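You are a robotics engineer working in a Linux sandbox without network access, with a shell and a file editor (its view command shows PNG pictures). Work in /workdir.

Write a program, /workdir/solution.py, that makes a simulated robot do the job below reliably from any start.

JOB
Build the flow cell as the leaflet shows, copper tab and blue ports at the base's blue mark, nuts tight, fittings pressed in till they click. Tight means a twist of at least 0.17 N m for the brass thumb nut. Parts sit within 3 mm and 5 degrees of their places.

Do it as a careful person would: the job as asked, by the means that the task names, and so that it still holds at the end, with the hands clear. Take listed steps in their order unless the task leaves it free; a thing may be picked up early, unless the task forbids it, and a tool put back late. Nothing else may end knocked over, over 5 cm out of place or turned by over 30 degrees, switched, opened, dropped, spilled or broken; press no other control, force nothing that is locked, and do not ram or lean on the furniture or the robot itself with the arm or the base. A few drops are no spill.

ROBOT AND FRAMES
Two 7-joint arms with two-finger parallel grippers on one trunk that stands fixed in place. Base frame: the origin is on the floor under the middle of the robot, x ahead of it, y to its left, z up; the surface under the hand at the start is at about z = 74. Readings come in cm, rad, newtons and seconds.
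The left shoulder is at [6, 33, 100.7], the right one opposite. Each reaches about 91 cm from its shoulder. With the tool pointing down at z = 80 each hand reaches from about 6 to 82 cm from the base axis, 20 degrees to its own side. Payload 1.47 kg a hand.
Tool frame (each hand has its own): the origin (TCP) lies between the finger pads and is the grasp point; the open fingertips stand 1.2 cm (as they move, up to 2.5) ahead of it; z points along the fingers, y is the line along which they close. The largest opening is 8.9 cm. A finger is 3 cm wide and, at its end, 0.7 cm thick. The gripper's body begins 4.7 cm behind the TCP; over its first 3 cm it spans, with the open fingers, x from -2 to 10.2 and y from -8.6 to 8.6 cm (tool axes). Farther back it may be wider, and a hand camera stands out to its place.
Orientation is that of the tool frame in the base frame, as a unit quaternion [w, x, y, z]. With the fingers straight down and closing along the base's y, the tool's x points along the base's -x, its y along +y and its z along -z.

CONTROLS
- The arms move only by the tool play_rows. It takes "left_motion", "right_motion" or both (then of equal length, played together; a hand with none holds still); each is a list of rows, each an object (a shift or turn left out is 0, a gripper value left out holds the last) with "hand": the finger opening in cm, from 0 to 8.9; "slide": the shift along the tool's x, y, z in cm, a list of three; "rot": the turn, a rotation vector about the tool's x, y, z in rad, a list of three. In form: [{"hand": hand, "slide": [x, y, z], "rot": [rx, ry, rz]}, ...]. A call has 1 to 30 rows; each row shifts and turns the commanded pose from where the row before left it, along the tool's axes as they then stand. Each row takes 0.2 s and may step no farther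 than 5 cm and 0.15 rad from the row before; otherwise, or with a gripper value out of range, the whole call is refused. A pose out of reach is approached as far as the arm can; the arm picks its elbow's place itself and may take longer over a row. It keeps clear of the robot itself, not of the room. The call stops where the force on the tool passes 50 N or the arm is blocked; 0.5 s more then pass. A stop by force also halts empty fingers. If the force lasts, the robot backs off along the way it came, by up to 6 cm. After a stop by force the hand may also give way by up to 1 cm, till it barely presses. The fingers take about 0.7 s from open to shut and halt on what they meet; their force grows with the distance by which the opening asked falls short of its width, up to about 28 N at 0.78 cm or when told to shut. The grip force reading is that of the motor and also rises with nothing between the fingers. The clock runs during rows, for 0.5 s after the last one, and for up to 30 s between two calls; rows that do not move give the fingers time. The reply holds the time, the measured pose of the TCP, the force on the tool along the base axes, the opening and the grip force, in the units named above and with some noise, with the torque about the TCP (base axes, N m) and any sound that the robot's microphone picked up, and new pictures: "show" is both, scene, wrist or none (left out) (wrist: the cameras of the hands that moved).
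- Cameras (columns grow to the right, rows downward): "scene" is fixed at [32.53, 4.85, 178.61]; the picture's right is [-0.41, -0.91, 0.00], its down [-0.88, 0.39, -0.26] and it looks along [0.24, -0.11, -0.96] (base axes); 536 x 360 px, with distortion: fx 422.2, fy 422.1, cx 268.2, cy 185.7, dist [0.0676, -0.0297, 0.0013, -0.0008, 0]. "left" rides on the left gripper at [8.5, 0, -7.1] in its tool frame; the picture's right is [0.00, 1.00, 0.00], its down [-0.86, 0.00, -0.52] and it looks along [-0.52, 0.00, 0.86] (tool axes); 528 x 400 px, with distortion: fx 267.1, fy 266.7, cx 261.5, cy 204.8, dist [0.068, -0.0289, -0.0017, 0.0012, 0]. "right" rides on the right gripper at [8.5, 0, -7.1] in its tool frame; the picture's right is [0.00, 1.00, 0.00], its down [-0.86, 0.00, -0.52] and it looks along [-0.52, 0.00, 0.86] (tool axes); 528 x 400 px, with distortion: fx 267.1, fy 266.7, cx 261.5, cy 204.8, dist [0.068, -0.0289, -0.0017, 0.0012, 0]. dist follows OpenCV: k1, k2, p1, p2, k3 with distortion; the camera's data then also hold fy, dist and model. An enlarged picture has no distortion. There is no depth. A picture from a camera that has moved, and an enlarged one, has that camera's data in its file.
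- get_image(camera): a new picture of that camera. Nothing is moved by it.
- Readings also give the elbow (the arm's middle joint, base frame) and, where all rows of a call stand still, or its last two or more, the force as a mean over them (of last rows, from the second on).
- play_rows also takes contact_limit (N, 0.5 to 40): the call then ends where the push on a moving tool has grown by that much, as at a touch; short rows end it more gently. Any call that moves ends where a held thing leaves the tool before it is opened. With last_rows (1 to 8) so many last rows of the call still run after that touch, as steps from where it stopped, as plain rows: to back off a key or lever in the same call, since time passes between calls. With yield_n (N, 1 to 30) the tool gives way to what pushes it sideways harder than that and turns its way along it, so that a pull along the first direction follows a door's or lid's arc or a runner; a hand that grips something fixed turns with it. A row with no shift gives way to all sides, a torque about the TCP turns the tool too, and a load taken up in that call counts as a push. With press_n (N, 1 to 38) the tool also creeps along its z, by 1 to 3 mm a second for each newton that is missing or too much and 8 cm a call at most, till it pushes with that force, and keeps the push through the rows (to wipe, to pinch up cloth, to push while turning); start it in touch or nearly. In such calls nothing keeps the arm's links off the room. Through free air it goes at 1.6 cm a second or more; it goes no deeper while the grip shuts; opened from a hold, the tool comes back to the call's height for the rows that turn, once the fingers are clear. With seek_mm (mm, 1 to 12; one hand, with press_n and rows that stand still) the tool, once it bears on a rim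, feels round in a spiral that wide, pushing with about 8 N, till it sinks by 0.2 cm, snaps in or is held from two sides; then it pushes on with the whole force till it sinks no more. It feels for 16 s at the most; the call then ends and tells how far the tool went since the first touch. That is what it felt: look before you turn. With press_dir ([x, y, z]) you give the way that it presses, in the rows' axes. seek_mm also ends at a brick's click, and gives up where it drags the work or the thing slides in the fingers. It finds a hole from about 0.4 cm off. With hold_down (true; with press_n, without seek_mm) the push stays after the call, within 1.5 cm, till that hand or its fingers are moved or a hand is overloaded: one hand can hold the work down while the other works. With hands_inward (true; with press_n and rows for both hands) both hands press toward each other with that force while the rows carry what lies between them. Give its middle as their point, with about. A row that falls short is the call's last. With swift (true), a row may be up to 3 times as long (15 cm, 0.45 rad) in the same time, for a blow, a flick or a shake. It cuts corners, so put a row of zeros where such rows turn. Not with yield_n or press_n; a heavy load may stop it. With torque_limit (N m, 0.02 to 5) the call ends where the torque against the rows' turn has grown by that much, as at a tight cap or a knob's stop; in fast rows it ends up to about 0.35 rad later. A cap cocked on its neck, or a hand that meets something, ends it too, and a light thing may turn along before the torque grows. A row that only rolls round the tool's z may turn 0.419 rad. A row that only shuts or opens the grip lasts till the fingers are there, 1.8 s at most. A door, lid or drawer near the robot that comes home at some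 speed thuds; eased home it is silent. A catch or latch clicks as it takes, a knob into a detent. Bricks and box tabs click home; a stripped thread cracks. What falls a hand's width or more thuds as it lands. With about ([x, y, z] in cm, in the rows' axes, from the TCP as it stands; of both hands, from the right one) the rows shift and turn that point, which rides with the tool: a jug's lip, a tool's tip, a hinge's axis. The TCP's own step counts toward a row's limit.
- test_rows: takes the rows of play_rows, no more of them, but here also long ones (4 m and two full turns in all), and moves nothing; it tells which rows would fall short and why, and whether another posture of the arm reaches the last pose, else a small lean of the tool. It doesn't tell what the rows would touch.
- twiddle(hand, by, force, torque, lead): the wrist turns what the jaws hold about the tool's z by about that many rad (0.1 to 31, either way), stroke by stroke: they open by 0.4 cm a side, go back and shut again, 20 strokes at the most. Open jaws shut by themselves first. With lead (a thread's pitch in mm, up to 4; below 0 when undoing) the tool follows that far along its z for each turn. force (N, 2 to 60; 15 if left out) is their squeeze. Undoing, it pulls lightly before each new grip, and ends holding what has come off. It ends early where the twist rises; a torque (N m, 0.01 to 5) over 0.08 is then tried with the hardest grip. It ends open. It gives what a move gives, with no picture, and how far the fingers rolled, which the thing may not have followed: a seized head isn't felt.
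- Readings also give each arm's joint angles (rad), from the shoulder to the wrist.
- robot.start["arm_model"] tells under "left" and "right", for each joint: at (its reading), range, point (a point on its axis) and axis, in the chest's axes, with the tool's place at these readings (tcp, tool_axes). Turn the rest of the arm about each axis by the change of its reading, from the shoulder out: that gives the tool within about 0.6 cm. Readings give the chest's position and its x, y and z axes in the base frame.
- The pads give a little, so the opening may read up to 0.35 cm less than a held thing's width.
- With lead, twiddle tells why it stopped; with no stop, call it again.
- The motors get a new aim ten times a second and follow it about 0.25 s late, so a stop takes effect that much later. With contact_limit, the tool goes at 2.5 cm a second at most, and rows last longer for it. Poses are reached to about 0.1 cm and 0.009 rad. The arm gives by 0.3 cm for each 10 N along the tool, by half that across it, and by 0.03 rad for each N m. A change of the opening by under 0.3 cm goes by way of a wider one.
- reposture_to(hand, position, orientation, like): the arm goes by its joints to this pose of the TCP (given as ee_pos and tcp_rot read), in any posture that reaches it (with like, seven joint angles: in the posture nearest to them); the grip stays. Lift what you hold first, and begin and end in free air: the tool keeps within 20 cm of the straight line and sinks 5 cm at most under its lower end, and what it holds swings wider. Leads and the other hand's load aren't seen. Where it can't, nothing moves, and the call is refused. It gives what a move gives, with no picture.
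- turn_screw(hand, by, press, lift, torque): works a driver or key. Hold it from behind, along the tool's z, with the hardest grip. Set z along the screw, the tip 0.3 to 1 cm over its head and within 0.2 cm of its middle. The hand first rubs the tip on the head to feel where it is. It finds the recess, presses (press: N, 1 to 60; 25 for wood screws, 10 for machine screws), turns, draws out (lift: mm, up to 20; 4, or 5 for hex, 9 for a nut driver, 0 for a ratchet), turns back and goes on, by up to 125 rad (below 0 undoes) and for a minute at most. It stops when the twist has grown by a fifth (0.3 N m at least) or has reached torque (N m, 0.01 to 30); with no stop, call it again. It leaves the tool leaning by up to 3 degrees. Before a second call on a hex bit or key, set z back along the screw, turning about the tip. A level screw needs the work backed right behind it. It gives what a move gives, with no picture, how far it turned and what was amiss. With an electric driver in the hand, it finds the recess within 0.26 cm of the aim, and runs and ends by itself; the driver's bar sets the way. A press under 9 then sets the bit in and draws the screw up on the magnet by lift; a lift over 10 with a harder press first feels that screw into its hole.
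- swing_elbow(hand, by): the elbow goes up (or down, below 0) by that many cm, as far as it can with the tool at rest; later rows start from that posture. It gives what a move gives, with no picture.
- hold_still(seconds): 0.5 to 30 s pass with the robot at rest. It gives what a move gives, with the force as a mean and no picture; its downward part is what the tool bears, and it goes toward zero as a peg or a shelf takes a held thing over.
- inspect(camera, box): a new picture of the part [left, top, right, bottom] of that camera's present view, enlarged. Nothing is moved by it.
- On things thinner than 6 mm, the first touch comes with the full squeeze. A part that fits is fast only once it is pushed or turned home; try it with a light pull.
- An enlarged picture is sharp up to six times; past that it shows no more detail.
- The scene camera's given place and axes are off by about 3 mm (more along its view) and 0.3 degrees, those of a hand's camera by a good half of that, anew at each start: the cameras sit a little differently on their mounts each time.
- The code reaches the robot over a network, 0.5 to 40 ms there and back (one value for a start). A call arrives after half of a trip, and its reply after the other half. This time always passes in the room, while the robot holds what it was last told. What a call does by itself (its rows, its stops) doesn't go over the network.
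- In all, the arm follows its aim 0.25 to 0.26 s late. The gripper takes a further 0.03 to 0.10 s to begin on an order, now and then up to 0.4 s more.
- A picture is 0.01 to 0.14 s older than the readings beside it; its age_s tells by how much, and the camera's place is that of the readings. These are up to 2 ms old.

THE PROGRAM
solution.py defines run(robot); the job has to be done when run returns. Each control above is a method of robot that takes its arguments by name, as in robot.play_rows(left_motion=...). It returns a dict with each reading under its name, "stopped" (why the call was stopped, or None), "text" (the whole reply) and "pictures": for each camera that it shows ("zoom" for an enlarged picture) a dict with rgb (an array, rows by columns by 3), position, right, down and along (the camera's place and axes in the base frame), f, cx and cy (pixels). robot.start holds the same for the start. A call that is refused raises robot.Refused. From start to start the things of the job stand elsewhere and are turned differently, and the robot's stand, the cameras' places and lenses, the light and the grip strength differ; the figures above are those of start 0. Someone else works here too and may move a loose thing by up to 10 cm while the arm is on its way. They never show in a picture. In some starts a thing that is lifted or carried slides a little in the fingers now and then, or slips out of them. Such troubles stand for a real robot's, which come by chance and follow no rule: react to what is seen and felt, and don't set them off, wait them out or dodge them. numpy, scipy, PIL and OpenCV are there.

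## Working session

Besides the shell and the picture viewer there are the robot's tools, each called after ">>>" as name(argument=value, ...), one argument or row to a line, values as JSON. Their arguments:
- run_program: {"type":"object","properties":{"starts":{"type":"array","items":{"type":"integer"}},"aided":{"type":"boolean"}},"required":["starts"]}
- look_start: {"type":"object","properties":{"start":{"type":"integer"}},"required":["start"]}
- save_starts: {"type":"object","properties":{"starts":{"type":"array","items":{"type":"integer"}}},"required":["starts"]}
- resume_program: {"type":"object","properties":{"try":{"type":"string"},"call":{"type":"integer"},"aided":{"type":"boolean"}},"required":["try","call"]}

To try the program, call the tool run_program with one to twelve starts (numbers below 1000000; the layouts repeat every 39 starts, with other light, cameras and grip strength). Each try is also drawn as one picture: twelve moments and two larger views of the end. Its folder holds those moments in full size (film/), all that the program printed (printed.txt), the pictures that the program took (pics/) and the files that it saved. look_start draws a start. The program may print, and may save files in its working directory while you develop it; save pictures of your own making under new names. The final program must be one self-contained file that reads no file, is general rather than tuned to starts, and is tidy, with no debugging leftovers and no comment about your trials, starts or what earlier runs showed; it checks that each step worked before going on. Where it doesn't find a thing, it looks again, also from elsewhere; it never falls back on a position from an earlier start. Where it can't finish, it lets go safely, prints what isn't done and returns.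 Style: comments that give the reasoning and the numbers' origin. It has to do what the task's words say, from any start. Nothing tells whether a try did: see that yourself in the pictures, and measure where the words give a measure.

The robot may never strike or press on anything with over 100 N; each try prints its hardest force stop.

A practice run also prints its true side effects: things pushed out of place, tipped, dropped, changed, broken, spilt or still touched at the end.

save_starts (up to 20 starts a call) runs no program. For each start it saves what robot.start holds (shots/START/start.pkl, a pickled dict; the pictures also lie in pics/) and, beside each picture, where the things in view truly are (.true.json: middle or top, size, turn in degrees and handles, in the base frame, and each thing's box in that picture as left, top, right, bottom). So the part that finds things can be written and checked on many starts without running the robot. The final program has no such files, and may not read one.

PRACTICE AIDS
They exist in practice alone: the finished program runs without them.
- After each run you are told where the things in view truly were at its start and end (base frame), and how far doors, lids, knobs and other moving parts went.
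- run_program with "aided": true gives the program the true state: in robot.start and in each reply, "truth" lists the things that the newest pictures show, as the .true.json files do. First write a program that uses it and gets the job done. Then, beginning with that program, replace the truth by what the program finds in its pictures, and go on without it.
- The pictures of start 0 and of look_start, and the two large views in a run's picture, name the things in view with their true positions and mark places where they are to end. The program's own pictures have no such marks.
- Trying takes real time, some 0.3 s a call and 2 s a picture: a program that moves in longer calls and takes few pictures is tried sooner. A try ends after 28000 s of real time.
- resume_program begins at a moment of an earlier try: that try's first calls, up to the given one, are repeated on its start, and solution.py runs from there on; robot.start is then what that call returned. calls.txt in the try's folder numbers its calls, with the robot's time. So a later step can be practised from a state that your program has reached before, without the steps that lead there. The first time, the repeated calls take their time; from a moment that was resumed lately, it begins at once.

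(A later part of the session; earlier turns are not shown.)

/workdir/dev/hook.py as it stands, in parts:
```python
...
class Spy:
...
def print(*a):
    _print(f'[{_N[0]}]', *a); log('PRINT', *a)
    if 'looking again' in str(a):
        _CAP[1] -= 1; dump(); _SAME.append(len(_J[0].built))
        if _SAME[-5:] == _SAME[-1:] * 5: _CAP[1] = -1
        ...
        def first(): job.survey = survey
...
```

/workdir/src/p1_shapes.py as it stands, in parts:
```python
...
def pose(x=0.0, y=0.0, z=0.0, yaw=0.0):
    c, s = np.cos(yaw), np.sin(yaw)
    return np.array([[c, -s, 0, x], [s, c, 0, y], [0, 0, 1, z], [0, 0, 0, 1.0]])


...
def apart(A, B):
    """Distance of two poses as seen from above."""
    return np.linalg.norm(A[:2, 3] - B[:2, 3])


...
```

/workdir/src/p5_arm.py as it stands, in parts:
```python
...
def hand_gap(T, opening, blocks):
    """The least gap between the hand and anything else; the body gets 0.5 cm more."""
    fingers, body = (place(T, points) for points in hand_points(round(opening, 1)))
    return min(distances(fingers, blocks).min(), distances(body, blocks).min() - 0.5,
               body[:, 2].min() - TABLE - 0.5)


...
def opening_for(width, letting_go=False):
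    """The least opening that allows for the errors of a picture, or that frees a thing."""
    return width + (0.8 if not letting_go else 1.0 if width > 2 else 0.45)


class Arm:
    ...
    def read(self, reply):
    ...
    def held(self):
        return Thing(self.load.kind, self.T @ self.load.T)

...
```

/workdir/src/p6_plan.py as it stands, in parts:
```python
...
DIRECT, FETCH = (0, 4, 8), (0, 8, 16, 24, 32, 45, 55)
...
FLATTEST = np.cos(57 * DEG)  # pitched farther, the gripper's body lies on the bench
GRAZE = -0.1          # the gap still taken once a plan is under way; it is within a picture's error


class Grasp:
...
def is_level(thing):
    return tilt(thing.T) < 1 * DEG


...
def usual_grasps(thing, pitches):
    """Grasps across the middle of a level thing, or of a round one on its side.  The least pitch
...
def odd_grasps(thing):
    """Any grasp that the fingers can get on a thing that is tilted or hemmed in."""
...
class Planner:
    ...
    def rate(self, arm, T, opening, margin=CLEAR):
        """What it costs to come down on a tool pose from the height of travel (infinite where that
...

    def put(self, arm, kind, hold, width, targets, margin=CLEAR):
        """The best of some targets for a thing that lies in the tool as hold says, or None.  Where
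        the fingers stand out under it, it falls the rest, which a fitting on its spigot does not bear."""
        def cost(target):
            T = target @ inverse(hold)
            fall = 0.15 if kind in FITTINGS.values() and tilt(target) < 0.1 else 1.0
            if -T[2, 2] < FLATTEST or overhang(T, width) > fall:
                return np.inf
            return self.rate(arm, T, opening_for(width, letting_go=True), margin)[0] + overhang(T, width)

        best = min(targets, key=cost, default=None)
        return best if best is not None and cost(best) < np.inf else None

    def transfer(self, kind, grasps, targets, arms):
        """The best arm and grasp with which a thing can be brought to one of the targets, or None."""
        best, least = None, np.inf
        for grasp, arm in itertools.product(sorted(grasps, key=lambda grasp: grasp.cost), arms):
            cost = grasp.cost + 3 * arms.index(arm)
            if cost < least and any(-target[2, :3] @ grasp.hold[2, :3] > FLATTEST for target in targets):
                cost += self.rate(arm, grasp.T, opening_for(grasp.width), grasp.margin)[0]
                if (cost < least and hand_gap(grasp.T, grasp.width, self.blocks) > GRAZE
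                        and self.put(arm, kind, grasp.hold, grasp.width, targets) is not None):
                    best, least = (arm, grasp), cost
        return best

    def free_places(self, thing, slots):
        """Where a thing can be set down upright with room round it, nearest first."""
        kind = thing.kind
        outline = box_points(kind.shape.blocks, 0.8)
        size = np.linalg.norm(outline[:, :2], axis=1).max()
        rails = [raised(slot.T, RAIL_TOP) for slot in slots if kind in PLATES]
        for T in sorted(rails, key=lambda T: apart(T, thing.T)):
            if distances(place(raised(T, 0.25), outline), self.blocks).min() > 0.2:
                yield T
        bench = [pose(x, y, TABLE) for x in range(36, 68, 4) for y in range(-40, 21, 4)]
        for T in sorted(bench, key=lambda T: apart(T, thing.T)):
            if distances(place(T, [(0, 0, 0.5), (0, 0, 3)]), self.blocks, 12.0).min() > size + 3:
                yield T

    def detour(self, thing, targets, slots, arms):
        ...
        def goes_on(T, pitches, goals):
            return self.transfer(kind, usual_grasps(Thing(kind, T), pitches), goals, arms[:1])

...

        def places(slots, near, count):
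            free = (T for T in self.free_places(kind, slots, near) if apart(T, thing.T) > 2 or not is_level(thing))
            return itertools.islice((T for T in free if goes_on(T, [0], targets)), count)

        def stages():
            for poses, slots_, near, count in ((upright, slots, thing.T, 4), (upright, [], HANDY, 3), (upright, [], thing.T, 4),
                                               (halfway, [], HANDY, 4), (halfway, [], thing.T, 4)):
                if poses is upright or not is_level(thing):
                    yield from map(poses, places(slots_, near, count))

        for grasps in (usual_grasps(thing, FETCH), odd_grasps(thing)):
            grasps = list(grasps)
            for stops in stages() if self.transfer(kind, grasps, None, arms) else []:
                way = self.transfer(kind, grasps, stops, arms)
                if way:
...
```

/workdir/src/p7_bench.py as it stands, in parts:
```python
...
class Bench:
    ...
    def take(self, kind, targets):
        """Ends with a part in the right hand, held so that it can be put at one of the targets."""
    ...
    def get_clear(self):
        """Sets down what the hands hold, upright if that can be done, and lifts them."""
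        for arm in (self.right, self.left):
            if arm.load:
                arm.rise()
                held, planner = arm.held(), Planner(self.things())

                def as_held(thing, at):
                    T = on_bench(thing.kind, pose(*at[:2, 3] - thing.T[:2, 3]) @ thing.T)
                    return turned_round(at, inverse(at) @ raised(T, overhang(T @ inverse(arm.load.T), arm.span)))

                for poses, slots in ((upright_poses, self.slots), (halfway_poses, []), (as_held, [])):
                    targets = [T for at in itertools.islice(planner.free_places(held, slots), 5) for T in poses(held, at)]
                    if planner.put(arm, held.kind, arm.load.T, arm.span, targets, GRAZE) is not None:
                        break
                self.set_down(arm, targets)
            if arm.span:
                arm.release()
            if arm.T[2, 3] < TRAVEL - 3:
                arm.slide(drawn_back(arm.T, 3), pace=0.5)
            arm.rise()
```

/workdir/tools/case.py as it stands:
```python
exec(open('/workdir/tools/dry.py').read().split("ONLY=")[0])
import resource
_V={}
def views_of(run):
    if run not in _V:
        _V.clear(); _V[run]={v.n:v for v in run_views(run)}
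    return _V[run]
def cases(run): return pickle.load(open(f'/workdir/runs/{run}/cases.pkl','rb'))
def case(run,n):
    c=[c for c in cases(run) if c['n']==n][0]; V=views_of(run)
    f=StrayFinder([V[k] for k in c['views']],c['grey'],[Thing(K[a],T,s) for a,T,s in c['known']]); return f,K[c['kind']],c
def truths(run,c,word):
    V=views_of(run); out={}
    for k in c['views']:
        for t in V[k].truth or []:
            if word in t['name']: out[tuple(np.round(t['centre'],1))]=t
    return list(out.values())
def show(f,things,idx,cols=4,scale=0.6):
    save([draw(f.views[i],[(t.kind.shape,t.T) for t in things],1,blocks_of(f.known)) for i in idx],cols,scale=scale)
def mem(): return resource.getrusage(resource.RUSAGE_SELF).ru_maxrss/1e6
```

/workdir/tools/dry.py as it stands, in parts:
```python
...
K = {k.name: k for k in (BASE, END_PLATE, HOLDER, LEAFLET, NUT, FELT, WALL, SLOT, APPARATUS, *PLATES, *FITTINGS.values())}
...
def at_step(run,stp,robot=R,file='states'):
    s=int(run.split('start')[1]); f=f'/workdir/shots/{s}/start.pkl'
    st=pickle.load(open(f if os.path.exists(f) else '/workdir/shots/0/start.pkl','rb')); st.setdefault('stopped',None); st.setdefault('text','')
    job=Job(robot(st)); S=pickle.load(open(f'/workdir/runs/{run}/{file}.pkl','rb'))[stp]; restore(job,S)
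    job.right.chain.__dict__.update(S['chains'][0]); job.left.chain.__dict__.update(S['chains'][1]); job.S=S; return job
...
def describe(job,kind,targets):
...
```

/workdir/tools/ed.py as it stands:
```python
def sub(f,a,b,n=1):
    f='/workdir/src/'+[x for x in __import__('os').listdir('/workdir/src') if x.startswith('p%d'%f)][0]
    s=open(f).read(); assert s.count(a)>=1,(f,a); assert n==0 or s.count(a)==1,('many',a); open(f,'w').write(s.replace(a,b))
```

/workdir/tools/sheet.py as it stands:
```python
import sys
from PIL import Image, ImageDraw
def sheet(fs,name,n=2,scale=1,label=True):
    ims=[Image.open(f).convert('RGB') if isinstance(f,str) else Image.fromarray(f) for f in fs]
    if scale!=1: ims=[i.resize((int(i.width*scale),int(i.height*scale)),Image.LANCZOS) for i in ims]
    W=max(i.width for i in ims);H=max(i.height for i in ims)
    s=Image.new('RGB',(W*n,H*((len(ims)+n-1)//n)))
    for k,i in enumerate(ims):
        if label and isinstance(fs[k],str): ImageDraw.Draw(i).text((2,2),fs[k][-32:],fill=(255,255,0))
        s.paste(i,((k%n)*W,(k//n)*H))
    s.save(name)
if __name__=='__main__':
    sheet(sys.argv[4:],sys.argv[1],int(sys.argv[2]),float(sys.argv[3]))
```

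```bash
cd /workdir && cat > /tmp/e.py <<'EOF'
exec(open('/workdir/tools/ed.py').read())
sub(6,"""GRAZE = -0.1          # the gap still taken once a plan is under way; it is within a picture's error
""","""GRAZE = -0.1          # the gap still taken once a plan is under way; it is within a picture's error
HANDY = pose(50, -22)  # round here the right hand can take any attitude
""")
sub(6,'''        """The best arm and grasp with which a thing can be brought to one of the targets, or None."""
        best, least = None, np.inf
        for grasp, arm in itertools.product(sorted(grasps, key=lambda grasp: grasp.cost), arms):
            cost = grasp.cost + 3 * arms.index(arm)
            if cost < least and any(-target[2, :3] @ grasp.hold[2, :3] > FLATTEST for target in targets):
                cost += self.rate(arm, grasp.T, opening_for(grasp.width), grasp.margin)[0]
                if (cost < least and hand_gap(grasp.T, grasp.width, self.blocks) > GRAZE
                        and self.put(arm, kind, grasp.hold, grasp.width, targets) is not None):
                    best, least = (arm, grasp), cost
        return best

    def free_places(self, thing, slots):
        """Where a thing can be set down upright with room round it, nearest first."""
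        kind = thing.kind
        outline''','''        """The best arm and grasp with which a thing can be brought to one of the targets, or None."""
        best, least = None, np.inf
        for grasp, arm in itertools.product(sorted(grasps, key=lambda grasp: grasp.cost), arms):
            cost = grasp.cost + 3 * arms.index(arm)
            if cost < least and any(-target[2, :3] @ grasp.hold[2, :3] > FLATTEST for target in targets):
                cost += self.take(arm, grasp)
                if cost < least and self.put(arm, kind, grasp.hold, grasp.width, targets) is not None:
                    best, least = (arm, grasp), cost
        return best

    def free_places(self, kind, slots, near):
        """Where a thing can be set down upright with room round it, nearest first."""
        outline''')
sub(6,'''    def put(self, arm, kind, hold''','''    def take(self, arm, grasp):
        """What it costs to come down on a grasp and shut the fingers there."""
        cost = self.rate(arm, grasp.T, opening_for(grasp.width), grasp.margin)[0]
        return cost if cost < np.inf and hand_gap(grasp.T, grasp.width, self.blocks) > GRAZE else np.inf

    def put(self, arm, kind, hold''')
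sub(6,"sorted(rails, key=lambda T: apart(T, thing.T))","sorted(rails, key=lambda T: apart(T, near))")
sub(6,"sorted(bench, key=lambda T: apart(T, thing.T))","sorted(bench, key=lambda T: apart(T, near))")
sub(6,'''        def places(slots, near, count):
            free = (T for T in self.free_places(kind, slots, near) if apart(T, thing.T) > 2 or not is_level(thing))
            return itertools.islice((T for T in free if goes_on(T, [0], targets)), count)

        def stages():
            for poses, slots_, near, count in ((upright, slots, thing.T, 4), (upright, [], HANDY, 3), (upright, [], thing.T, 4),
                                               (halfway, [], HANDY, 4), (halfway, [], thing.T, 4)):
                if poses is upright or not is_level(thing):
                    yield from map(poses, places(slots_, near, count))

        for grasps in (usual_grasps(thing, FETCH), odd_grasps(thing)):
            grasps = list(grasps)
            for stops in stages() if self.transfer(kind, grasps, None, arms) else []:
''','''        def places(near, rails=()):
            free = (T for T in self.free_places(kind, rails, near) if apart(T, thing.T) > 2 or not is_level(thing))
            return itertools.islice((T for T in free if goes_on(T, [0], targets)), 4)

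        def stages():
            yield from map(upright, itertools.chain(places(thing.T, slots), places(HANDY), places(thing.T)))
            if not is_level(thing):
                yield from map(halfway, itertools.chain(places(HANDY), places(thing.T)))

        for grasps in (list(usual_grasps(thing, FETCH)), odd_grasps(thing)):
            grasps = list(grasps)
            for stops in stages() if any(self.take(arm, g) < np.inf for arm in arms for g in grasps) else []:
''')
sub(6,"for grasps in (list(usual_grasps(thing, FETCH)), odd_grasps(thing)):\n            grasps = list(grasps)\n","for grasps in map(list, (usual_grasps(thing, FETCH), odd_grasps(thing))):\n")
sub(7,"""                    targets = [T for at in itertools.islice(planner.free_places(held, slots), 5) for T in poses(held, at)]
""","""                    places = itertools.islice(planner.free_places(held.kind, slots, held.T), 5)
                    targets = [T for at in places for T in poses(held, at)]
""")
EOF
python3 /tmp/e.py && head -30 tools/off.py && cat > /tmp/t.py <<'EOF'
exec(open('/workdir/tools/case.py').read())
job=at_step('025_start12',554,file='choices'); t=time.time()
print(describe(job,K[job.S['kind']],job.S['targets']), time.time()-t)
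EOF
python3 /tmp/t.py
```

```text
import pickle,json,glob,time,sys
sys.path.insert(0,'/workdir/tools')
for f in sorted(glob.glob('/workdir/src/p*.py')): exec(compile(open(f).read(),f,'exec'))
from sheet import sheet
np.set_printoptions(precision=3,suppress=True,linewidth=170)
def toolT(t): 
    T=np.eye(4); T[:3,3]=t[0]; T[:3,:3]=t[1]; return T
def mk(p,w=8.9,mount=np.eye(4)):
    return View(p,mount,finger_shape(p.get('width',w)).blocks_at(toolT(p['tcp'])) if 'tcp' in p else [])
def survey_views(i):
    s=[p for p in pickle.load(open(f'/workdir/data/survey{i}.pkl','rb')) if 'dist' not in p]
    tr={}
    for p in pickle.load(open(f'/workdir/data/survey{i}.pkl','rb')):
        for t in p['truth'] or []: tr[(t['name'],round(t['centre'][0]),round(t['centre'][1]))]=t
    return [mk(p) for p in s],list(tr.values())
def draw(view,things,scale=1,blocks=()):
    im=cv2.resize(np.clip(view.rgb,0,255).astype(np.uint8),None,fx=scale,fy=scale,interpolation=cv2.INTER_CUBIC)
    for shape,T in things:
        pts,_=shape.seen_from(place(inverse(T),view.eye)); w=place(T,pts); k=view.shows(w,shape.blocks_at(T)+list(blocks))
        for u in (view.pixels(w[k])+0.5)*scale-0.5: cv2.circle(im,(int(u[0]*16),int(u[1]*16)),14,(0,255,0),-1,cv2.LINE_AA,4)
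    return im
REGION=(26,100,-64,32)
def run_views(d):
    out=[]
    for p in pickle.load(open(f'/workdir/runs/{d}/pics.pkl','rb')):
        p['rgb']=cv2.imdecode(p['rgb'],1); v=View(p,p['mount'],finger_shape(p['width']).blocks_at(p['T'])); v.n=p['n']; v.truth=p['truth']; v.tool=p['T']; v.raw=p['rgb']; v.width=p['width']; out.append(v)
    return out
def save(ims,cols,f='/tmp/o.png',scale=1):
    h=max(i.shape[0] for i in ims); w=max(i.shape[1] for i in ims)
    ims=[cv2.copyMakeBorder(i,0,h-i.shape[0],0,w-i.shape[1],0) for i in ims]; ims+=[0*ims[0]]*(-len(ims)%cols)Traceback (most recent call last):
  File "/tmp/t.py", line 3, in <module>
    print(describe(job,K[job.S['kind']],job.S['targets']), time.time()-t)
          ^^^^^^^^
NameError: name 'describe' is not defined
```

```bash
cd /workdir && cat src/p2_vision.py src/p3_finding.py
```

```text
# ---------------------------------------------------------------------------------------------
# Pictures and the fitting of shapes to them
# ---------------------------------------------------------------------------------------------

def sample(image, pixels):
    """Bilinear values of an image at an array of (column, row) pairs; 0 outside."""
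    count = np.size(pixels) // 2
    grid = np.zeros((count // 256 + 1, 256, 2), np.float32)  # remap takes no longer side than 32767
    grid.reshape(-1, 2)[:count] = np.reshape(pixels, (-1, 2))
    values = cv2.remap(image, grid, None, cv2.INTER_LINEAR).reshape(-1, *image.shape[2:])
    return values[:count].reshape(np.shape(pixels)[:-1] + image.shape[2:])


def edge_field(image):
    """The squared colour gradient as a vector of doubled angle, so that polarity drops out."""
    gx = cv2.Sobel(image, cv2.CV_32F, 1, 0, scale=1 / 8)
    gy = cv2.Sobel(image, cv2.CV_32F, 0, 1, scale=1 / 8)
    return np.dstack([(gx * gx - gy * gy).mean(axis=2), (2 * gx * gy).mean(axis=2)])


def is_hidden(points, eye, blocks):
    """Which points have a block between them and the eye."""
    hidden = np.zeros(len(points), bool)
    for B, half, rounded in blocks:
        # Shrunk a little, so that a block does not hide its own edges.
        half = half - 0.04 - 0.3 * rounded * np.array([1, 1, 0])
        start = (points - B[:3, 3]) @ B[:3, :3]
        ray = (eye - points) @ B[:3, :3] + 1e-9
        a, b = (-half - start) / ray, (half - start) / ray
        enter, leave = np.minimum(a, b).max(axis=1), np.maximum(a, b).min(axis=1)
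        hidden |= (enter < leave) & (leave > 0) & (enter < 1)
    return hidden


class View:
    """An enlarged (and hence undistorted) picture of a hand camera."""

    def __init__(self, picture, mount, hand_blocks):
        self.rgb = cv2.GaussianBlur(picture['rgb'].astype(np.float32), (0, 0), 0.7)
        self.field = edge_field(self.rgb)
        self.f, self.centre = picture['f'], np.array([picture['cx'], picture['cy']])
        self.size = np.array(self.rgb.shape[1::-1])
        self.given = pose(*picture['position'])
        self.given[:3, :3] = np.array([picture[k] for k in ('right', 'down', 'along')]).T
        self.hand_blocks = hand_blocks
        self.set_mount(mount)

    def set_mount(self, mount):
        """mount: how the camera really sits, relative to the pose that comes with the picture."""
        self.T = self.given @ mount
        self.eye = self.T[:3, 3]

    def local(self, points):
        return (np.asarray(points, float) - self.eye) @ self.T[:3, :3]

    def pixels(self, points):
        X = self.local(points)
        return self.centre + self.f * X[..., :2] / np.maximum(X[..., 2:], 1e-3)

    def rays(self, pixels):
        xy = (np.asarray(pixels, float) - self.centre) / self.f
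        return np.concatenate([xy, np.ones_like(xy[..., :1])], axis=-1) @ self.T[:3, :3].T

    def on_level(self, pixels, z):
        """Where the rays through some pixels meet the level z."""
        rays = self.rays(pixels)
        return self.eye + rays * (z - self.eye[2]) / rays[..., 2:]

    def frames(self, points, margin=3):
        pixels = self.pixels(points)
        return ((pixels >= margin) & (pixels < self.size - margin)).all(axis=-1)

    def shows(self, points, blocks=()):
        points = np.atleast_2d(points)
        return self.frames(points) & ~is_hidden(points, self.eye, self.hand_blocks + list(blocks))

    def colour(self, points, blocks=()):
        """The median colour at those points that are in view, or None."""
        points = points[self.shows(points, blocks)]
        return np.median(sample(self.rgb, self.pixels(points)), axis=0) if len(points) else None


class Probe:
    """The edge strength along the normals of a shape's visible edges, in one picture, and how far
    each edge moves along its normal when the shape or the camera moves."""

    def __init__(self, view, shape, T, blocks, spread):
        points, along = shape.seen_from(place(inverse(T), view.eye))
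        keep = view.shows(place(T, points), shape.blocks_at(T) + list(blocks))
        self.count = int(keep.sum())
        if not self.count:
            return
        points, along = points[keep], along[keep] @ T[:3, :3].T
        world = place(T, points)
        pixels = view.pixels(world)
        normal = (view.pixels(world + 0.01 * along) - pixels) @ [[0, 1], [-1, 0]]
        normal /= np.linalg.norm(normal, axis=1, keepdims=True) + 1e-9
        X = view.local(world)
        self.scale = view.f / X[:, 2]  # pixels per cm
        slope = self.scale[:, None] * np.c_[normal, -(normal * X[:, :2]).sum(axis=1) / X[:, 2]]
        own = slope @ view.T[:3, :3].T @ T[:3, :3]
        self.by_pose = np.c_[own, np.cross(points, own)]
        self.by_mount = -np.c_[slope, np.cross(X, slope)]
        self.blur = np.linalg.norm(self.by_pose @ spread, axis=1).mean()
        reach = int(min(2.5 * self.blur + 4, 150))
        self.offsets = np.arange(-reach, reach + 1.0)
        field = sample(view.field, pixels[:, None] + self.offsets[:, None] * normal[:, None])
        doubled = np.c_[normal[:, 0] ** 2 - normal[:, 1] ** 2, 2 * normal.prod(axis=1)]
        strength = np.sqrt(np.maximum((field * doubled[:, None]).sum(axis=2), 0))
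        before, here, after = strength[:, :-2], strength[:, 1:-1], strength[:, 2:]
        self.offsets = self.offsets[1:-1]
        # Grain makes gradients of up to about 1 level a pixel; from 5 on an edge counts in full.
        self.peaks = np.where((here > before) & (here >= after), np.clip((here - 1) / 4, 0, 1), 0)
        self.exact = self.offsets + 0.5 * (after - before) / np.maximum(2 * here - before - after, 1e-6)

    def reward(self, moves):
        """How well the edges would be met after each of these changes of the pose."""
        width = 0.25 * self.blur + 0.7
        kernel = -0.5 * (np.arange(-int(3 * width), int(3 * width) + 1) / width) ** 2
        near = np.exp(ndimage.grey_dilation(np.log(self.peaks + 1e-6), structure=kernel[None]))
        index = np.rint(self.by_pose @ moves.T - self.offsets[0]).astype(int)
        return np.take_along_axis(near, np.clip(index, 0, near.shape[1] - 1), axis=1).sum(axis=0)

    def matches(self):
        """Each edge's distance to the picture's edge that goes with it, and the trust in that."""
        width = np.maximum(0.035 * self.scale, 1.0)[:, None]
        trust = self.peaks * np.exp(-0.5 * (self.exact / width) ** 2)
        best = trust.argmax(axis=1)[:, None]
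        return [np.take_along_axis(a, best, axis=1)[:, 0] for a in (self.exact, trust)]


def level_spread(shift, turn):
    """The uncertainty of a pose that is known to be level at a known height."""
    return np.array([shift, shift, 0, 0, 0, turn])


def probes_of(views, shape, T, blocks, spread=np.zeros((6, 6))):
    probes = [Probe(view, shape, T, blocks, spread) for view in views]
    return [probe for probe in probes if probe.count >= 8]


def fit(views, shape, T, spread, blocks=(), axes=None):
    """The pose near T at which a shape's edges best meet those in the pictures, and the share of
    its visible edges that is found there.  spread: how far T may be off, as three shifts and
    three turns in its own axes, or in those of the pose axes.  blocks: what else may hide it."""
    draws = np.r_[np.zeros((1, 6)), np.random.default_rng(0).normal(size=(1500, 6))] * np.sign(spread)
    spread = np.kron(np.eye(2), np.eye(3) if axes is None else T[:3, :3].T @ axes[:3, :3]) * spread
    moved = np.zeros(6)  # in units of the spread
    for shrink in 0.5 ** np.arange(6):  # a random search that narrows round by round
        probes = probes_of(views, shape, T, blocks, shrink * spread)
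        if not probes:
            return T, 0.0
        reward = sum(p.reward(shrink * draws @ spread.T) for p in probes) / sum(p.count for p in probes)
        best = shrink * draws[np.argmax(reward - 0.003 * ((moved + shrink * draws) ** 2).sum(axis=1))]
        T, moved = T @ step(*np.split(spread @ best, 2)), moved + best
        if max(p.blur for p in probes) < 1.5:
            break
    for _ in range(3):  # least squares for the last fraction of a pixel
        probes = probes_of(views, shape, T, blocks)
        if not probes:
            return T, 0.0
        miss, trust = map(np.concatenate, zip(*(p.matches() for p in probes)))
        J = np.concatenate([p.by_pose for p in probes]) @ spread
        # Neighbouring samples share their errors, so about ten of them count as one.
        best = np.linalg.solve(J.T @ (J * trust[:, None]) + 10 * np.eye(6), J.T @ (miss * trust) - 10 * moved)
        T, moved = T @ step(*np.split(spread @ best, 2)), moved + best
    return T, float(trust.mean())


def evidence(views, shape, T, blocks=()):
    """The share of a shape's visible edges that the pictures show at just this pose."""
    trust = [probe.matches()[1] for probe in probes_of(views, shape, T, blocks)]
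    return float(np.concatenate(trust).mean()) if trust else 0.0


def fit_mount(views, shape, T, mount):
    """Fits a level thing's pose and the camera's mount together, from views of several sides."""
    # Each view alone tells where the thing seems to be; the mount has to explain the differences.
    seeming = [fit([view], shape, T, [0.25, 0.25, 0.15, 0, 0, 0.02])[0] for view in views]
    prior = np.r_[level_spread(1.0, 0.1), [0.15] * 3, [0.003] * 3]
    moved = np.r_[np.zeros(6), difference(np.eye(4), mount)]
    for turn in range(5):
        rows, misses, trusts = [], [], []
        for view, S in zip(views, seeming):
            at = S if turn == 0 else T
            for probe in probes_of([view], shape, at, ()):
                miss, trust = probe.matches()
                rows.append(np.c_[probe.by_pose, probe.by_mount] * prior)
                misses.append(miss + probe.by_pose @ difference(T, at))
                trusts.append(trust)
        J, miss, trust = map(np.concatenate, (rows, misses, trusts))
        change = prior * np.linalg.solve(J.T @ (J * trust[:, None]) + 10 * np.eye(12),
                                         J.T @ (miss * trust) - 10 * moved / (prior + 1e-9))
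        moved += change
        T, mount = T @ step(change[:3], change[3:6]), mount @ step(change[6:9], change[9:])
        for view in views:
            view.set_mount(mount)
    return T, mount, float(trust.mean())


class TopView:
    """The edges of several pictures, laid over each other on one level and seen from above.
    What lies on that level adds up; what lies above or below it is smeared out."""

    def __init__(self, views, z, region, cell):
        self.corner, self.z, self.cell = np.array(region[::2], float), z, cell
        x, y = np.meshgrid(np.arange(*region[:2], cell), np.arange(*region[2:], cell))
        grid = np.dstack([x, y, np.full_like(x, z)])
        total, count = np.zeros(x.shape, complex), np.zeros(x.shape)
        for view in views:
            valid = view.frames(grid, margin=4)
            field = edge_field(sample(view.rgb, view.pixels(grid))) @ [1, 1j]
            total += valid * field / (np.abs(field) + 4.0 ** 2)  # saturates from 4 levels a cell
            count += valid
        self.shape = x.shape
        self.padded = [fft.next_fast_len(n + 160) for n in x.shape]
        self.spectrum = fft.fft2((total / np.maximum(count, 1)).astype(np.complex64), self.padded)

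    def search(self, edges, yaws, least, apart_by):
        """Poses (best first) at which these edges meet the pictures' with a score over least."""
        best, best_yaw = np.full(self.shape, -1.0), np.zeros(self.shape)
        for yaw in yaws:
            R = pose(yaw=yaw)[:2, :2]
            cells = np.rint(edges[:, 0, :2] @ R.T / self.cell).astype(int)
            template = np.zeros(self.padded, np.complex64)
            np.add.at(template, (cells[:, 1], cells[:, 0]), -(edges[:, 1, :2] @ R.T @ [1, 1j]) ** 2)
            score = fft.ifft2(self.spectrum * fft.fft2(template).conj()).real / len(edges)
            score = score[:self.shape[0], :self.shape[1]]
            best_yaw[score > best] = yaw
            best = np.maximum(best, score)
        peaks = (best > least) & (best == ndimage.maximum_filter(best, int(2 * apart_by / self.cell)))
        found = sorted(zip(best[peaks], *np.nonzero(peaks)), reverse=True)
        return [(pose(*(self.corner + self.cell * np.array([col, row])), self.z, best_yaw[row, col]), score)
                for score, row, col in found]


# ---------------------------------------------------------------------------------------------
# Finding the things
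# ---------------------------------------------------------------------------------------------

WORK_AREA = (27, 98, -62, 31)  # the bench from its front edge to the leaflet, wall to yellow tape


def blocks_of(things):
    return [block for thing in things for block in thing.blocks()]


def patch(x, y, z, size=(0.3, 0.3, 0)):
    """A small grid of points at which to take a colour."""
    return np.array([x, y, z]) + np.array(list(itertools.product((-1, 0, 1), repeat=3))) * size


def is_coloured(rgb, name):
    """Colours are relative to the grey of the bench, so that light and colour cast drop out.
    Each bound lies about midway between what the coloured parts and the grey ones measure."""
    r, g, b = np.moveaxis(rgb, -1, 0)
    if name == 'red':
        return (r > 1.6 * g) & (r > 1.6 * b) & (g < 1.25 * b) & (r > 0.25)
    if name == 'blue':
        return (b > 1.6 * r) & (b > 1.35 * g) & (b > 0.25)
    if name == 'brass':
        return (r > 2.0 * b) & (g > 1.5 * b) & (r > 0.25)
    return (r > 1.3 * b) & (r > 0.5)  # orange, even where it glares


def silhouette(view, blocks, corner, size, fine=3):
    """The share of each pixel of a part of the picture that some blocks would cover."""
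    angles = (np.arange(12) + 0.5) * np.pi / 6
    around = np.c_[np.cos(angles), np.sin(angles)]
    image = np.zeros((size * fine, size * fine), np.uint8)
    for B, half, rounded in blocks:
        ring = np.sign(around) * (half[:2] - rounded) + rounded * around
        points = np.concatenate([np.c_[ring, np.full(12, z)] for z in (-half[2], half[2])])
        pixels = (view.pixels(place(B, points)) - corner + 0.5) * fine - 0.5
        cv2.fillConvexPoly(image, cv2.convexHull(np.rint(pixels).astype(np.int32)), 255)
    return cv2.resize(image, (size, size), interpolation=cv2.INTER_AREA) / 255


def lying(kind, x, y, floor, yaw):
    """The pose of a round thing on its side, with the middle of its body over x, y."""
    return pose(x, y, floor + kind.width / 2, yaw) @ step(turn=(0, np.pi / 2, 0)) @ pose(z=-kind.middle)


class Finder:
    """Finds things in a set of pictures.  What it has found hides and excludes what it seeks next."""

    def __init__(self, views, grey, known=()):
        self.views, self.grey, self.known = views, grey, list(known)

    def colour(self, points):
        """Glare only adds light, so the darkest views show a thing's own colour best; among many,
        the very darkest may have the hand's shadow."""
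        seen = [view.colour(points, blocks_of(self.known)) for view in self.views]
        seen = sorted((rgb / self.grey for rgb in seen if rgb is not None), key=sum)
        return seen[len(seen) // 5] if seen else np.ones(3)

    def is_taken(self, point):
        """Whether a point lies in or under something that is already known."""
        return is_hidden(patch(*point), point + 100 * UP, blocks_of(self.known)).any()

    def keep(self, things, wanted):
        """Takes the best of these things, as many of each kind as are wanted and one a place."""
        kept, wanted = [], list(wanted)
        for thing in sorted(things, key=lambda thing: -thing.score):
            if thing.kind in wanted and not self.is_taken(thing.middle()):
                wanted.remove(thing.kind)
                kept.append(thing)
                self.known.append(thing)
        return kept

    def fitted(self, kind, T, spread, axes=None):
        return Thing(kind, *fit(self.views, kind.shape, T, spread, blocks_of(self.known), axes))

    def level_things(self, kind, foot, most, region=WORK_AREA):
        """Things with the outline of one kind that stand level, with their foot at a given height."""
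        edges = kind.shape.edges
        edges = edges[(np.abs(edges[:, 0, 2] - kind.height - 0.2) < 0.25) & (edges[:, 2, 2] > 0)]
        size = np.linalg.norm(edges[:, 0, :2], axis=1).max()
        cell = max(0.14, size / 32)
        top = TopView(self.views, foot + kind.height, region, cell)
        tops = [T for T, _ in top.search(edges, np.arange(0, np.pi, 2 * cell / size), 0.33, size / 2)
                if not self.is_taken(T[:3, 3] - 0.15 * UP)]
        things = [self.fitted(kind, raised(T, -kind.height), level_spread(0.25, 0.04)) for T in tops[:most]]
        return [thing for thing in things if thing.score > 0.4]

    def foot_lines(self, length, yaw, region):
        """Long straight edges on the bench, nearest first; the others lie on what stands there."""
        edges = Shape().rim([(0, -length / 2), (0, length / 2)], 0).edges
        top = TopView(self.views, TABLE + 0.2, region, 0.2)
        lines = top.search(edges, yaw + np.arange(-12, 12.1, 0.5) * DEG, 0.3, 0.3)
        lines = lines and top.search(edges, [heading(lines[0][0])], 0.7 * lines[0][1], 0.3)
        return sorted((T for T, _ in lines), key=lambda T: T[:2, 3] @ T[:2, 0])

    def wall(self):
        lines = self.foot_lines(30, -np.pi / 2, (30, 80, -72, -42))
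        return [Thing(WALL, T @ pose(yaw=np.pi / 2)) for T in lines[:1]]

    def leaflet(self):
        # The foot line says little about where the board ends, so several places along it are tried.
        boards = [self.fitted(LEAFLET, T @ pose(y=along), [0.5, 3, 0.2, 0, 0.05, 0.01])
                  for T in self.foot_lines(42, 0, (70, 98, -50, 36))[:2] for along in (-12, -6, 0, 6, 12)]
        for board in boards:  # a board whose end is out of view has explained less
            points = place(board.T, LEAFLET.shape.edges[:, 0])
            board.score *= np.any([view.frames(points) for view in self.views], axis=0).mean() ** 0.5
        return boards

    def apparatus(self):
        boxes = self.level_things(APPARATUS, TABLE, 8, (60, 100, 12, 48))
        for box in boxes:
            box.T = box.T @ pose(yaw=np.pi * (box.T[0, 0] < 0))
        return [box for box in boxes if box.score > 0.6 and box.T[0, 0] > 0.95]  # it faces the robot

    def rings(self, T):
        """How many ports have the right colour if the end plate lies like this."""
        return sum(is_coloured(self.colour(place(T, np.c_[circle(0.78, x, y), [1.4] * 16])), name)
                   for name, x, y in PORTS)

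    def end_plates(self, foot):
        return [Thing(END_PLATE, T, thing.score) for thing in self.level_things(END_PLATE, foot, 4)
                for T in (thing.T, thing.T @ pose(yaw=np.pi)) if self.rings(T) >= 2]

    def shown(self, corners, T):
        """How well the pictures show a rim on a thin plate's top."""
        return evidence(self.views, Shape().rim(corners, 0.3), T, blocks_of(self.known))

    def with_tab(self, kind, T):
        """T or its half turn, whichever puts the kind's tab where the pictures show one."""
        tab = rectangle(2.4, 1.6, -4.9 if kind is COPPER else 4.9)
        return max((T, T @ pose(yaw=np.pi)), key=lambda T: self.shown(tab, T))

    def sort_plate(self, T):
        """Tells the five sorts of plate apart by colour and window."""
        corners = [patch(x, y, 0.3) for x in (-2.9, 2.9) for y in (-1.5, 1.5)]
        rgb = self.colour(place(T, np.concatenate(corners)))
        window = self.shown(rectangle(*WINDOW), T) > 0.3
        if is_coloured(rgb, 'orange'):
            return MEMBRANE if window else COPPER
        # Level gaskets measure up to 0.6 of the bench's grey, the others 1.1 or more.
        return GASKET if rgb.mean() < 0.8 else FRAME if window else ANODE

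    def plates(self, foot):
        found = []
        for thickness in (0.3, 0.8):  # a frame's top lies higher than that of the others
            for blank in self.level_things(BLANK, foot + thickness - 0.3, 14):
                kind = self.sort_plate(blank.T)
                if kind.height == thickness:
                    T = self.with_tab(kind, blank.T) if kind in (COPPER, ANODE) else blank.T
                    found.append(self.fitted(kind, raised(T, 0.3 - thickness), level_spread(0.15, 0.02)))
        return [plate for plate in found if plate.score > 0.42]

    def is_dark(self, T):
        """Whether the top of a felt pad at this pose is as dark as it should be."""
        spots = [patch(x, y, 1.0) for x in (-1.2, 0, 1.2) for y in (-0.8, 0.8)]
        return max(self.colour(place(T, spot)).mean() for spot in spots) < 0.8

    def felts(self, foot):
        return [pad for pad in self.level_things(FELT, foot, 12) if self.is_dark(pad.T)]

    def floor_under(self, x, y):
        """The top of what a small thing would rest on at this place."""
        tops = [B[2, 3] + half[2] for B, half, _ in blocks_of(self.known)
                if (np.abs(place(inverse(B), (x, y, TABLE))[:2]) < half[:2]).all() and B[2, 3] < TABLE + 3]
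        return max(tops, default=TABLE)

    def postures(self, kind, view, pixel):
        """The ways in which a round thing may stand and lie so that its middle shows at a pixel."""
        floor = self.floor_under(*view.on_level(pixel, TABLE + 2)[:2])
        middle = kind.middle + 0.15 * (kind is not NUT)  # the barb draws the colour's middle up
        standing = pose(*view.on_level(pixel, floor + middle)[:2], floor)
        for holder in (thing for thing in self.known if thing.kind is HOLDER and kind is not NUT):
            foot = TABLE + HOLDER_TOP - BODY[0]
            T = pose(*view.on_level(pixel, foot + middle)[:2], foot)
            if min(apart(T, holder.T @ pose(x)) for x in HOLDER_HOLES) < 0.8:
                standing = T
        x, y, _ = view.on_level(pixel, floor + kind.width / 2)
        return standing, [lying(kind, x, y, floor, yaw) @ pose(z=kind.middle - middle)
                          for yaw in np.arange(18) * 20 * DEG]

    def overlap(self, kind, T, masks):
        """How well the coloured part of a round thing covers the patches of its colour."""
        blocks = [(T @ B, half, rounded) for B, half, rounded in kind.shape.blocks
                  if B[2, 3] > 0.6 or kind is NUT]  # a fitting's spigot is grey
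        middle, shares = place(T, (0, 0, kind.middle)), []
        for view, mask in zip(self.views, masks):
            if view.shows(patch(*middle, (1, 1, 0)), blocks_of(self.known)).mean() > 0.85:
                scale = view.f / view.local(middle)[2]
                size, centre = 2 * int(2.4 * scale) + 1, np.rint(view.pixels(middle))
                model = silhouette(view, blocks, centre - size // 2, size)
                near = cv2.dilate(model, np.ones((int(0.9 * scale) | 1,) * 2))  # not its neighbours
                seen = cv2.getRectSubPix(mask, (size, size), tuple(centre)) * near + 1e-6
                # Views disagree by a few mm, so the outlines are compared with their middles joined.
                shift = np.subtract(ndimage.center_of_mass(model), ndimage.center_of_mass(seen))
                seen = ndimage.shift(seen, shift, order=1)
                share = np.minimum(model, seen).sum() / np.maximum(model, seen).sum()
                shares.append(share * np.exp(-shift @ shift / scale ** 2))
        return np.mean(shares) if shares else 0.0

    def round_thing(self, kind, view, pixel, masks):
        """The posture that best explains a patch of colour, by its edges and its outline."""
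        standing, on_side = self.postures(kind, view, pixel)
        on_side = max(on_side, key=lambda T: self.overlap(kind, T, masks))
        choices = [self.fitted(kind, standing, level_spread(0.2, 0)),
                   self.fitted(kind, on_side, [0, 0.2, 0.2, 0.1, 0, 0])]
        for thing in choices:
            thing.score = np.sqrt(thing.score) * self.overlap(kind, thing.T, masks)
        return max(choices, key=lambda thing: thing.score)

    def round_things(self, kind):
        """Nuts or fittings, upright or on their side, found by their colour."""
        masks = [is_coloured(view.rgb / self.grey, kind.colour).astype(np.uint8) for view in self.views]
        solid = blocks_of(thing for thing in self.known if thing.kind not in (HOLDER, SLOT))
        found = []
        for view, mask in zip(self.views, masks):
            _, _, sizes, centres = cv2.connectedComponentsWithStats(mask)
            for area, pixel in zip(sizes[1:, cv2.CC_STAT_AREA], centres[1:]):
                point = view.on_level(pixel, TABLE + 1.2)
                area = area * (view.local(point)[2] / view.f / kind.width) ** 2
                if 0.4 < area < 3.5 and point[1] < WORK_AREA[3] and view.shows(point, solid)[0]:
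                    found.append(self.round_thing(kind, view, pixel, masks))
        return [thing for thing in found if thing.score > 0.38]

    def again(self, thing, spread, axes=None):
        """A thing fitted anew near its last pose."""
        new = self.fitted(thing.kind, thing.T, spread, axes)
        if thing.kind in (COPPER, ANODE):
            new.T = self.with_tab(thing.kind, new.T)
        elif not thing.kind.period:  # a turn about its own axis means nothing
            new.T = new.T @ pose(yaw=-difference(thing.T, new.T)[5])
        return new

    def blue_mark(self, T):
        """How clearly the base's label shows with its blue patch at the -x end of this pose, or
        None if the side that would bear it is not seen."""
        blocks, contrasts = BASE.shape.blocks_at(T) + blocks_of(self.known), []
        for view in self.views:
            eye = place(inverse(T), view.eye)
            ends = [view.colour(place(T, patch(x, -4.22, 1.05, (0.5, 0, 0.15))), blocks) for x in (-4.7, 4.7)]
            if -4.2 - eye[1] > 0.25 * eye[2] and all(rgb is not None for rgb in ends):
                blue, red = ((b - r) / (b + r + 0.05) for r, _, b in ends / self.grey)
                contrasts.append(min(blue, -red))
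        return max(contrasts, default=None)
```

```bash
cd /workdir && cat src/p4_strays.py; ls runs | tail -40
```

```text
# ---------------------------------------------------------------------------------------------
# Finding a part that has fallen: it may lie on or lean against anything, in any attitude
# ---------------------------------------------------------------------------------------------

class Lines:
    """The straight edges of a picture that none of the known things accounts for."""

    SECTORS = 12

    def __init__(self, view, known):
        self.view, (r, _, b) = view, np.moveaxis(view.rgb, -1, 0)
        detector = cv2.createLineSegmentDetector(cv2.LSD_REFINE_STD, 0.8, 0.6, 1.0)
        found = [detector.detect(np.clip(image, 0, 255).astype(np.uint8))[0]
                 for image in (view.rgb.mean(axis=2), 128 + (r - b) / 2)]
        self.ends = np.concatenate([np.zeros((0, 2, 2))] + [f.reshape(-1, 2, 2) for f in found if f is not None])
        strokes = []
        for thing in known:
            points, along = thing.kind.shape.seen_from(place(inverse(thing.T), view.eye))
            ends = place(thing.T, points[:, None] + along[:, None] * [[-0.3], [0.3]])
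            strokes += list(view.pixels(ends[view.shows(ends[:, 0], blocks_of(known))]))
        self.draw(strokes)
        self.ends = self.ends[(self.misses(self.ends[:, 0], self.ends[:, 1]) > 1.5).mean(axis=-1) > 0.3]
        self.draw(self.ends)

    def draw(self, lines):
        """For each direction, a map of the distance to the nearest line that runs about that way."""
        drawn = np.ones((self.SECTORS, *self.view.rgb.shape[:2]), np.uint8)
        for ends in lines:
            for sector in self.sector(ends[1] - ends[0]) + np.arange(-1, 2):
                cv2.polylines(drawn[sector % self.SECTORS], [np.rint(ends).astype(np.int32)], False, 0)
        self.distance = np.array([cv2.distanceTransform(image, cv2.DIST_L2, 3) for image in drawn])

    def misses(self, a, b):
        """How many pixels five points on each line from a to b lie from the drawn lines."""
        points = np.rint(a[..., None, :] + (b - a)[..., None, :] * np.linspace(0.1, 0.9, 5)[:, None]).astype(int)
        inside = ((points >= 0) & (points < self.view.size)).all(axis=-1)
        column, row = np.moveaxis(points * inside[..., None], -1, 0)
        return np.where(inside, np.minimum(self.distance[self.sector(b - a)[..., None], row, column], 99), 99)

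    def sector(self, along):
        return np.rint(np.arctan2(along[..., 1], along[..., 0]) / np.pi * self.SECTORS).astype(int) % self.SECTORS

    def shared_with(self, other):
        """The edges, as pairs of points in space, that this picture and another may have in common."""
        rays, bounds = self.view.rays(self.ends), unit(other.view.rays(other.ends))
        rays = rays[np.linalg.norm(rays[:, 1] - rays[:, 0], axis=1) > 0.035]  # 1.5 cm from 44 cm
        normals = unit(np.cross(bounds[:, 0], bounds[:, 1]))
        slant = np.einsum('nek,mk->nme', rays, normals) + 1e-9
        ends = self.view.eye + rays[:, None] * ((normals @ (other.view.eye - self.view.eye))[:, None] / slant)[..., None]
        # Where the rays graze the other picture's plane, the distance is too uncertain.
        n, m = np.nonzero(((np.abs(slant) > 0.12) & (np.abs(ends[..., 2] - TABLE - 5.5) < 5.8)).all(axis=2))
        ends, first, along = ends[n, m], other.ends[m, 0], other.ends[m, 1] - other.ends[m, 0]
        share = np.einsum('nek,nk->ne', other.view.pixels(ends) - first[:, None], along)
        share = np.sort(share / (along ** 2).sum(axis=1)[:, None], axis=1)
        common = np.minimum(share[:, 1], 1) - np.maximum(share[:, 0], 0)
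        return ends[common > 0.6 * (np.maximum(share[:, 1], 1) - np.minimum(share[:, 0], 0))]

    def met(self, a, b):
        """For each line in space from a to b, the share of it that has an edge here."""
        scale = self.view.local(a)[..., 2:] / self.view.f
        return np.exp(-0.5 * (self.misses(self.view.pixels(a), self.view.pixels(b)) * scale / 0.15) ** 2).mean(axis=-1)

    def support(self, poses, corners):
        """The same for the outlines of faces.  One that is seen edge-on would match any single
        line, so it counts for less."""
        facing = np.abs((unit(self.view.eye - poses[:, :3, 3]) * poses[:, :3, 2]).sum(axis=1))
        return self.met(corners, np.roll(corners, -1, axis=1)).mean(axis=1) * np.minimum(1, 2.5 * facing)


def poses_along(kind, edges):
    """The poses, face up, in which a side of a flat part's top begins or ends like one of these
    edges and runs along it."""
    edges = np.r_[edges, edges[:, ::-1]]
    lengths = np.linalg.norm(edges[:, 1] - edges[:, 0], axis=1)
    x = unit(edges[:, 1] - edges[:, 0])[:, None]
    level, rolls = unit(np.cross(UP, x)), np.arange(-102, 103, 6)[:, None] * DEG
    y = level * np.cos(rolls) + np.cross(x, level) * np.sin(rolls)
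    frames = np.tile(np.eye(4), (*y.shape[:2], 1, 1))
    frames[..., :3, :3] = np.stack([x + 0 * y, y, np.cross(x, y)], axis=-1)
    outline, poses = kind.shape.outline, []
    for a, b in zip(outline[:len(outline) // 2], outline[1:]):  # the other half is the same again
        fits = lengths < np.linalg.norm(b - a) + 0.4
        for end, corner in enumerate((a, b)):
            frames[..., :3, 3] = edges[:, None, end]
            poses.append(frames[fits].reshape(-1, 4, 4) @ inverse(pose(*corner, np.arctan2(*(b - a)[1::-1]))))
    return np.concatenate(poses)


class StrayFinder(Finder):
    """Seeks one part of a given kind, anywhere or within reach of a given point."""

    def is_free(self, points, gap):
        return distances(points, blocks_of(self.known)) > gap if len(points) else np.zeros(0, bool)

    def rests(self, kind, T, error):
        """Whether a part at this pose lies on something, and not in it."""
        points = kind.shape.edges[::3, 0]
        points = place(T, points[points[:, 2] > 0.5] if kind in FITTINGS.values() else points)  # spigots go in holes
        gaps = np.minimum(distances(points, blocks_of(self.known)), points[:, 2] - TABLE)
        return (-error < gaps.min() < error + (1.0 if kind in FITTINGS.values() else 0.2)
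                and all(np.linalg.norm(T[:3, 3] - t.T[:3, 3]) > 0.22 for t in self.known if t.kind is kind))

    def plainness(self, kind, T):
        """The share of a flat part's face that is free of edges, as a true face is."""
        points, edges = kind.face, []
        for view in self.views:
            under = place(inverse(T), view.eye)[2] < 0
            face = place(T, points * [1, 1, not under])
            face = face[view.shows(face, blocks_of(self.known))]
            if len(face) and abs(unit(view.eye - T[:3, 3]) @ T[:3, 2]) > 0.4:
                edges += list(np.linalg.norm(sample(view.field, view.pixels(face)), axis=-1) > 4.0 ** 2)
        return 1 - np.mean(edges or [1])

    def flat_guesses(self, kind, point, reach):
        """Edges that nothing known accounts for fix a pose, but for its roll about the edge."""
        pictures = [Lines(view, self.known) for view in self.views]
        edges = np.concatenate([a.shared_with(b) for a, b in itertools.combinations(pictures, 2)])
        middles = edges.mean(axis=1)
        edges = edges[(np.linalg.norm(middles - point, axis=1) < reach + 6) & self.is_free(middles, 0.15)]
        # Two pictures agree on any guess, and some of the others may not see the part at all.
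        met = np.sort([lines.met(*edges.swapaxes(0, 1)) for lines in pictures], axis=0)[-5:].mean(axis=0)
        edges = edges[np.argsort(-met * np.linalg.norm(edges[:, 1] - edges[:, 0], axis=1) ** 0.25)]
        poses = poses_along(kind, edges[np.sort(np.unique(np.rint(edges / 0.5), axis=0, return_index=True)[1])[:120]])
        corners = np.einsum('nij,cj->nci', poses[:, :3, :3], kind.shape.outline) + poses[:, None, :3, 3]
        possible = (corners[..., 2].min(axis=1) > TABLE - 0.2) & (np.linalg.norm(poses[:, :3, 3] - point, axis=1) < reach)
        poses, corners = poses[possible], corners[possible]
        score = np.sort([lines.support(poses, corners) for lines in pictures], axis=0)[-4:].mean(axis=0)
        guesses = []
        for best in np.argsort(-score)[:3000]:
            T = poses[best]
            if len(guesses) < 10 and score[best] > 0.15 and self.rests(kind, T, 0.45) and all(
                    np.linalg.norm(G[:3, 2:] - T[:3, 2:], axis=0) @ [3, 1] > 0.7 for G in guesses):
                guesses.append(T)
        return guesses

    def coloured_spots(self, kind, masks, point, reach):
        """The middles of the largest lumps of free space that show a colour in every picture."""
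        cell, (x0, x1, y0, y1) = 0.35, WORK_AREA
        low, high = np.maximum(point - reach, [x0, y0, TABLE + 0.2]), np.minimum(point + reach, [x1, y1, TABLE + 11])
        grid = np.stack(np.meshgrid(*(np.arange(a, b, cell) for a, b in zip(low, high)), indexing='ij'), axis=-1)
        hits = np.array([sample(mask, view.pixels(grid)) for view, mask in zip(self.views, masks)])
        solid = hits.sum(axis=0) >= 2
        points, hits = grid[solid], hits[:, solid]
        seen = np.array([view.shows(points, blocks_of(self.known)) for view in self.views]).reshape(hits.shape)
        votes = (hits * seen).sum(axis=0)
        weight = np.zeros(solid.shape)
        weight[solid] = votes * (votes >= np.maximum(2, 0.7 * seen.sum(axis=0))) * self.is_free(points, 0.3)
        weight = ndimage.gaussian_filter(weight, 0.5 / cell, mode='constant')
        peaks = (weight > 0.4) & (weight == ndimage.maximum_filter(weight, 7))
        return grid[peaks][np.argsort(-weight[peaks])[:3]]

    def round_stray(self, kind, point, reach):
        masks = [is_coloured(view.rgb / self.grey, kind.colour).astype(np.uint8) for view in self.views]
        attitudes = [pose(yaw=yaw) @ step(turn=(0, lean, 0)) @ pose(z=-kind.middle)
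                     for lean in np.arange(0, 181, 22.5) * DEG
                     for yaw in np.linspace(0, 2 * np.pi, max(1, round(16 * np.sin(lean))), endpoint=False)]
        found = []
        for spot in self.coloured_spots(kind, masks, point, reach):
            guesses = sorted((pose(*spot) @ T for T in attitudes), key=lambda T: -self.overlap(kind, T, masks))
            # A nut's outline is nearly the same either way up.
            guesses = guesses[:5] + [T @ step((0, 0, 1.9), (0, np.pi, 0)) for T in guesses[:5] if kind is NUT]
            found += [self.fitted(kind, T, [0.25, 0.25, 0.25, 0.15, 0.15, 0]) for T in guesses]
        return [self.fitted(kind, thing.T, [0.06, 0.06, 0.06, 0.06, 0.06, 0])
                for thing in sorted(found, key=lambda thing: -thing.score)[:3]]

    def flat_stray(self, kind, guesses):
        found = []
        for T in guesses:
            T = self.fitted(BLANK if kind.height < 0.5 else kind, T, [0.15, 0.15, 0.15, 0.05, 0.04, 0.03]).T
            if kind is END_PLATE:
                T = max((T, T @ pose(yaw=np.pi)), key=self.rings)
            elif kind in (COPPER, ANODE):
                T = self.with_tab(kind, T)
            if self.looks_like(kind, T):
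                found.append(self.fitted(kind, T, [0.06, 0.06, 0.06, 0.02, 0.02, 0.01]))
                found[-1].score *= self.plainness(kind, found[-1].T)
        return found

    def looks_like(self, kind, T):
        if kind in PLATES:
            sort = self.sort_plate(T @ pose(z=kind.height - 0.3))
            shaded = sort is GASKET and kind in (ANODE, FRAME) and tilt(T) > 15 * DEG  # tipped from the light
            return sort is kind or shaded
        return self.is_dark(T) if kind is FELT else self.rings(T) >= 2

    def stray(self, kind, point, reach, guesses=()):
        """The best match for the part, or None."""
        if kind.colour:
            found = self.round_stray(kind, point, reach)
        else:
            found = self.flat_stray(kind, [*guesses, *self.flat_guesses(kind, point, reach)])
        found = [thing for thing in found if thing.score > 0.42 and self.rests(kind, thing.T, 0.25)]
        return max(found, key=lambda thing: thing.score, default=None)


def settled(thing):
    """A pose that is level, or on the bench or the rails, as far as pictures can tell, made exactly so."""
    if tilt(thing.T) > (2.5 if thing.kind.period else 6) * DEG:
        return thing.T
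    T = pose(*thing.middle() - UP * thing.kind.middle, heading(thing.T))
    floor = min((TABLE, TABLE + RAIL_TOP), key=lambda z: abs(z - T[2, 3]))
    return at_height(T, floor) if abs(floor - T[2, 3]) < 0.15 else T
021_start1
021_start11
021_start9
022_start11
023_start0
023_start1
023_start11
023_start12
023_start15
023_start16
023_start18
023_start19
023_start5
023_start6
023_start8
023_start9
024_start0
024_start1
024_start11
024_start12
024_start15
024_start16
024_start18
024_start19
024_start5
024_start6
024_start8
024_start9
025_start0
025_start10
025_start11
025_start12
025_start2
025_start3
025_start4
025_start5
025_start6
025_start7
025_start8
025_start9
```

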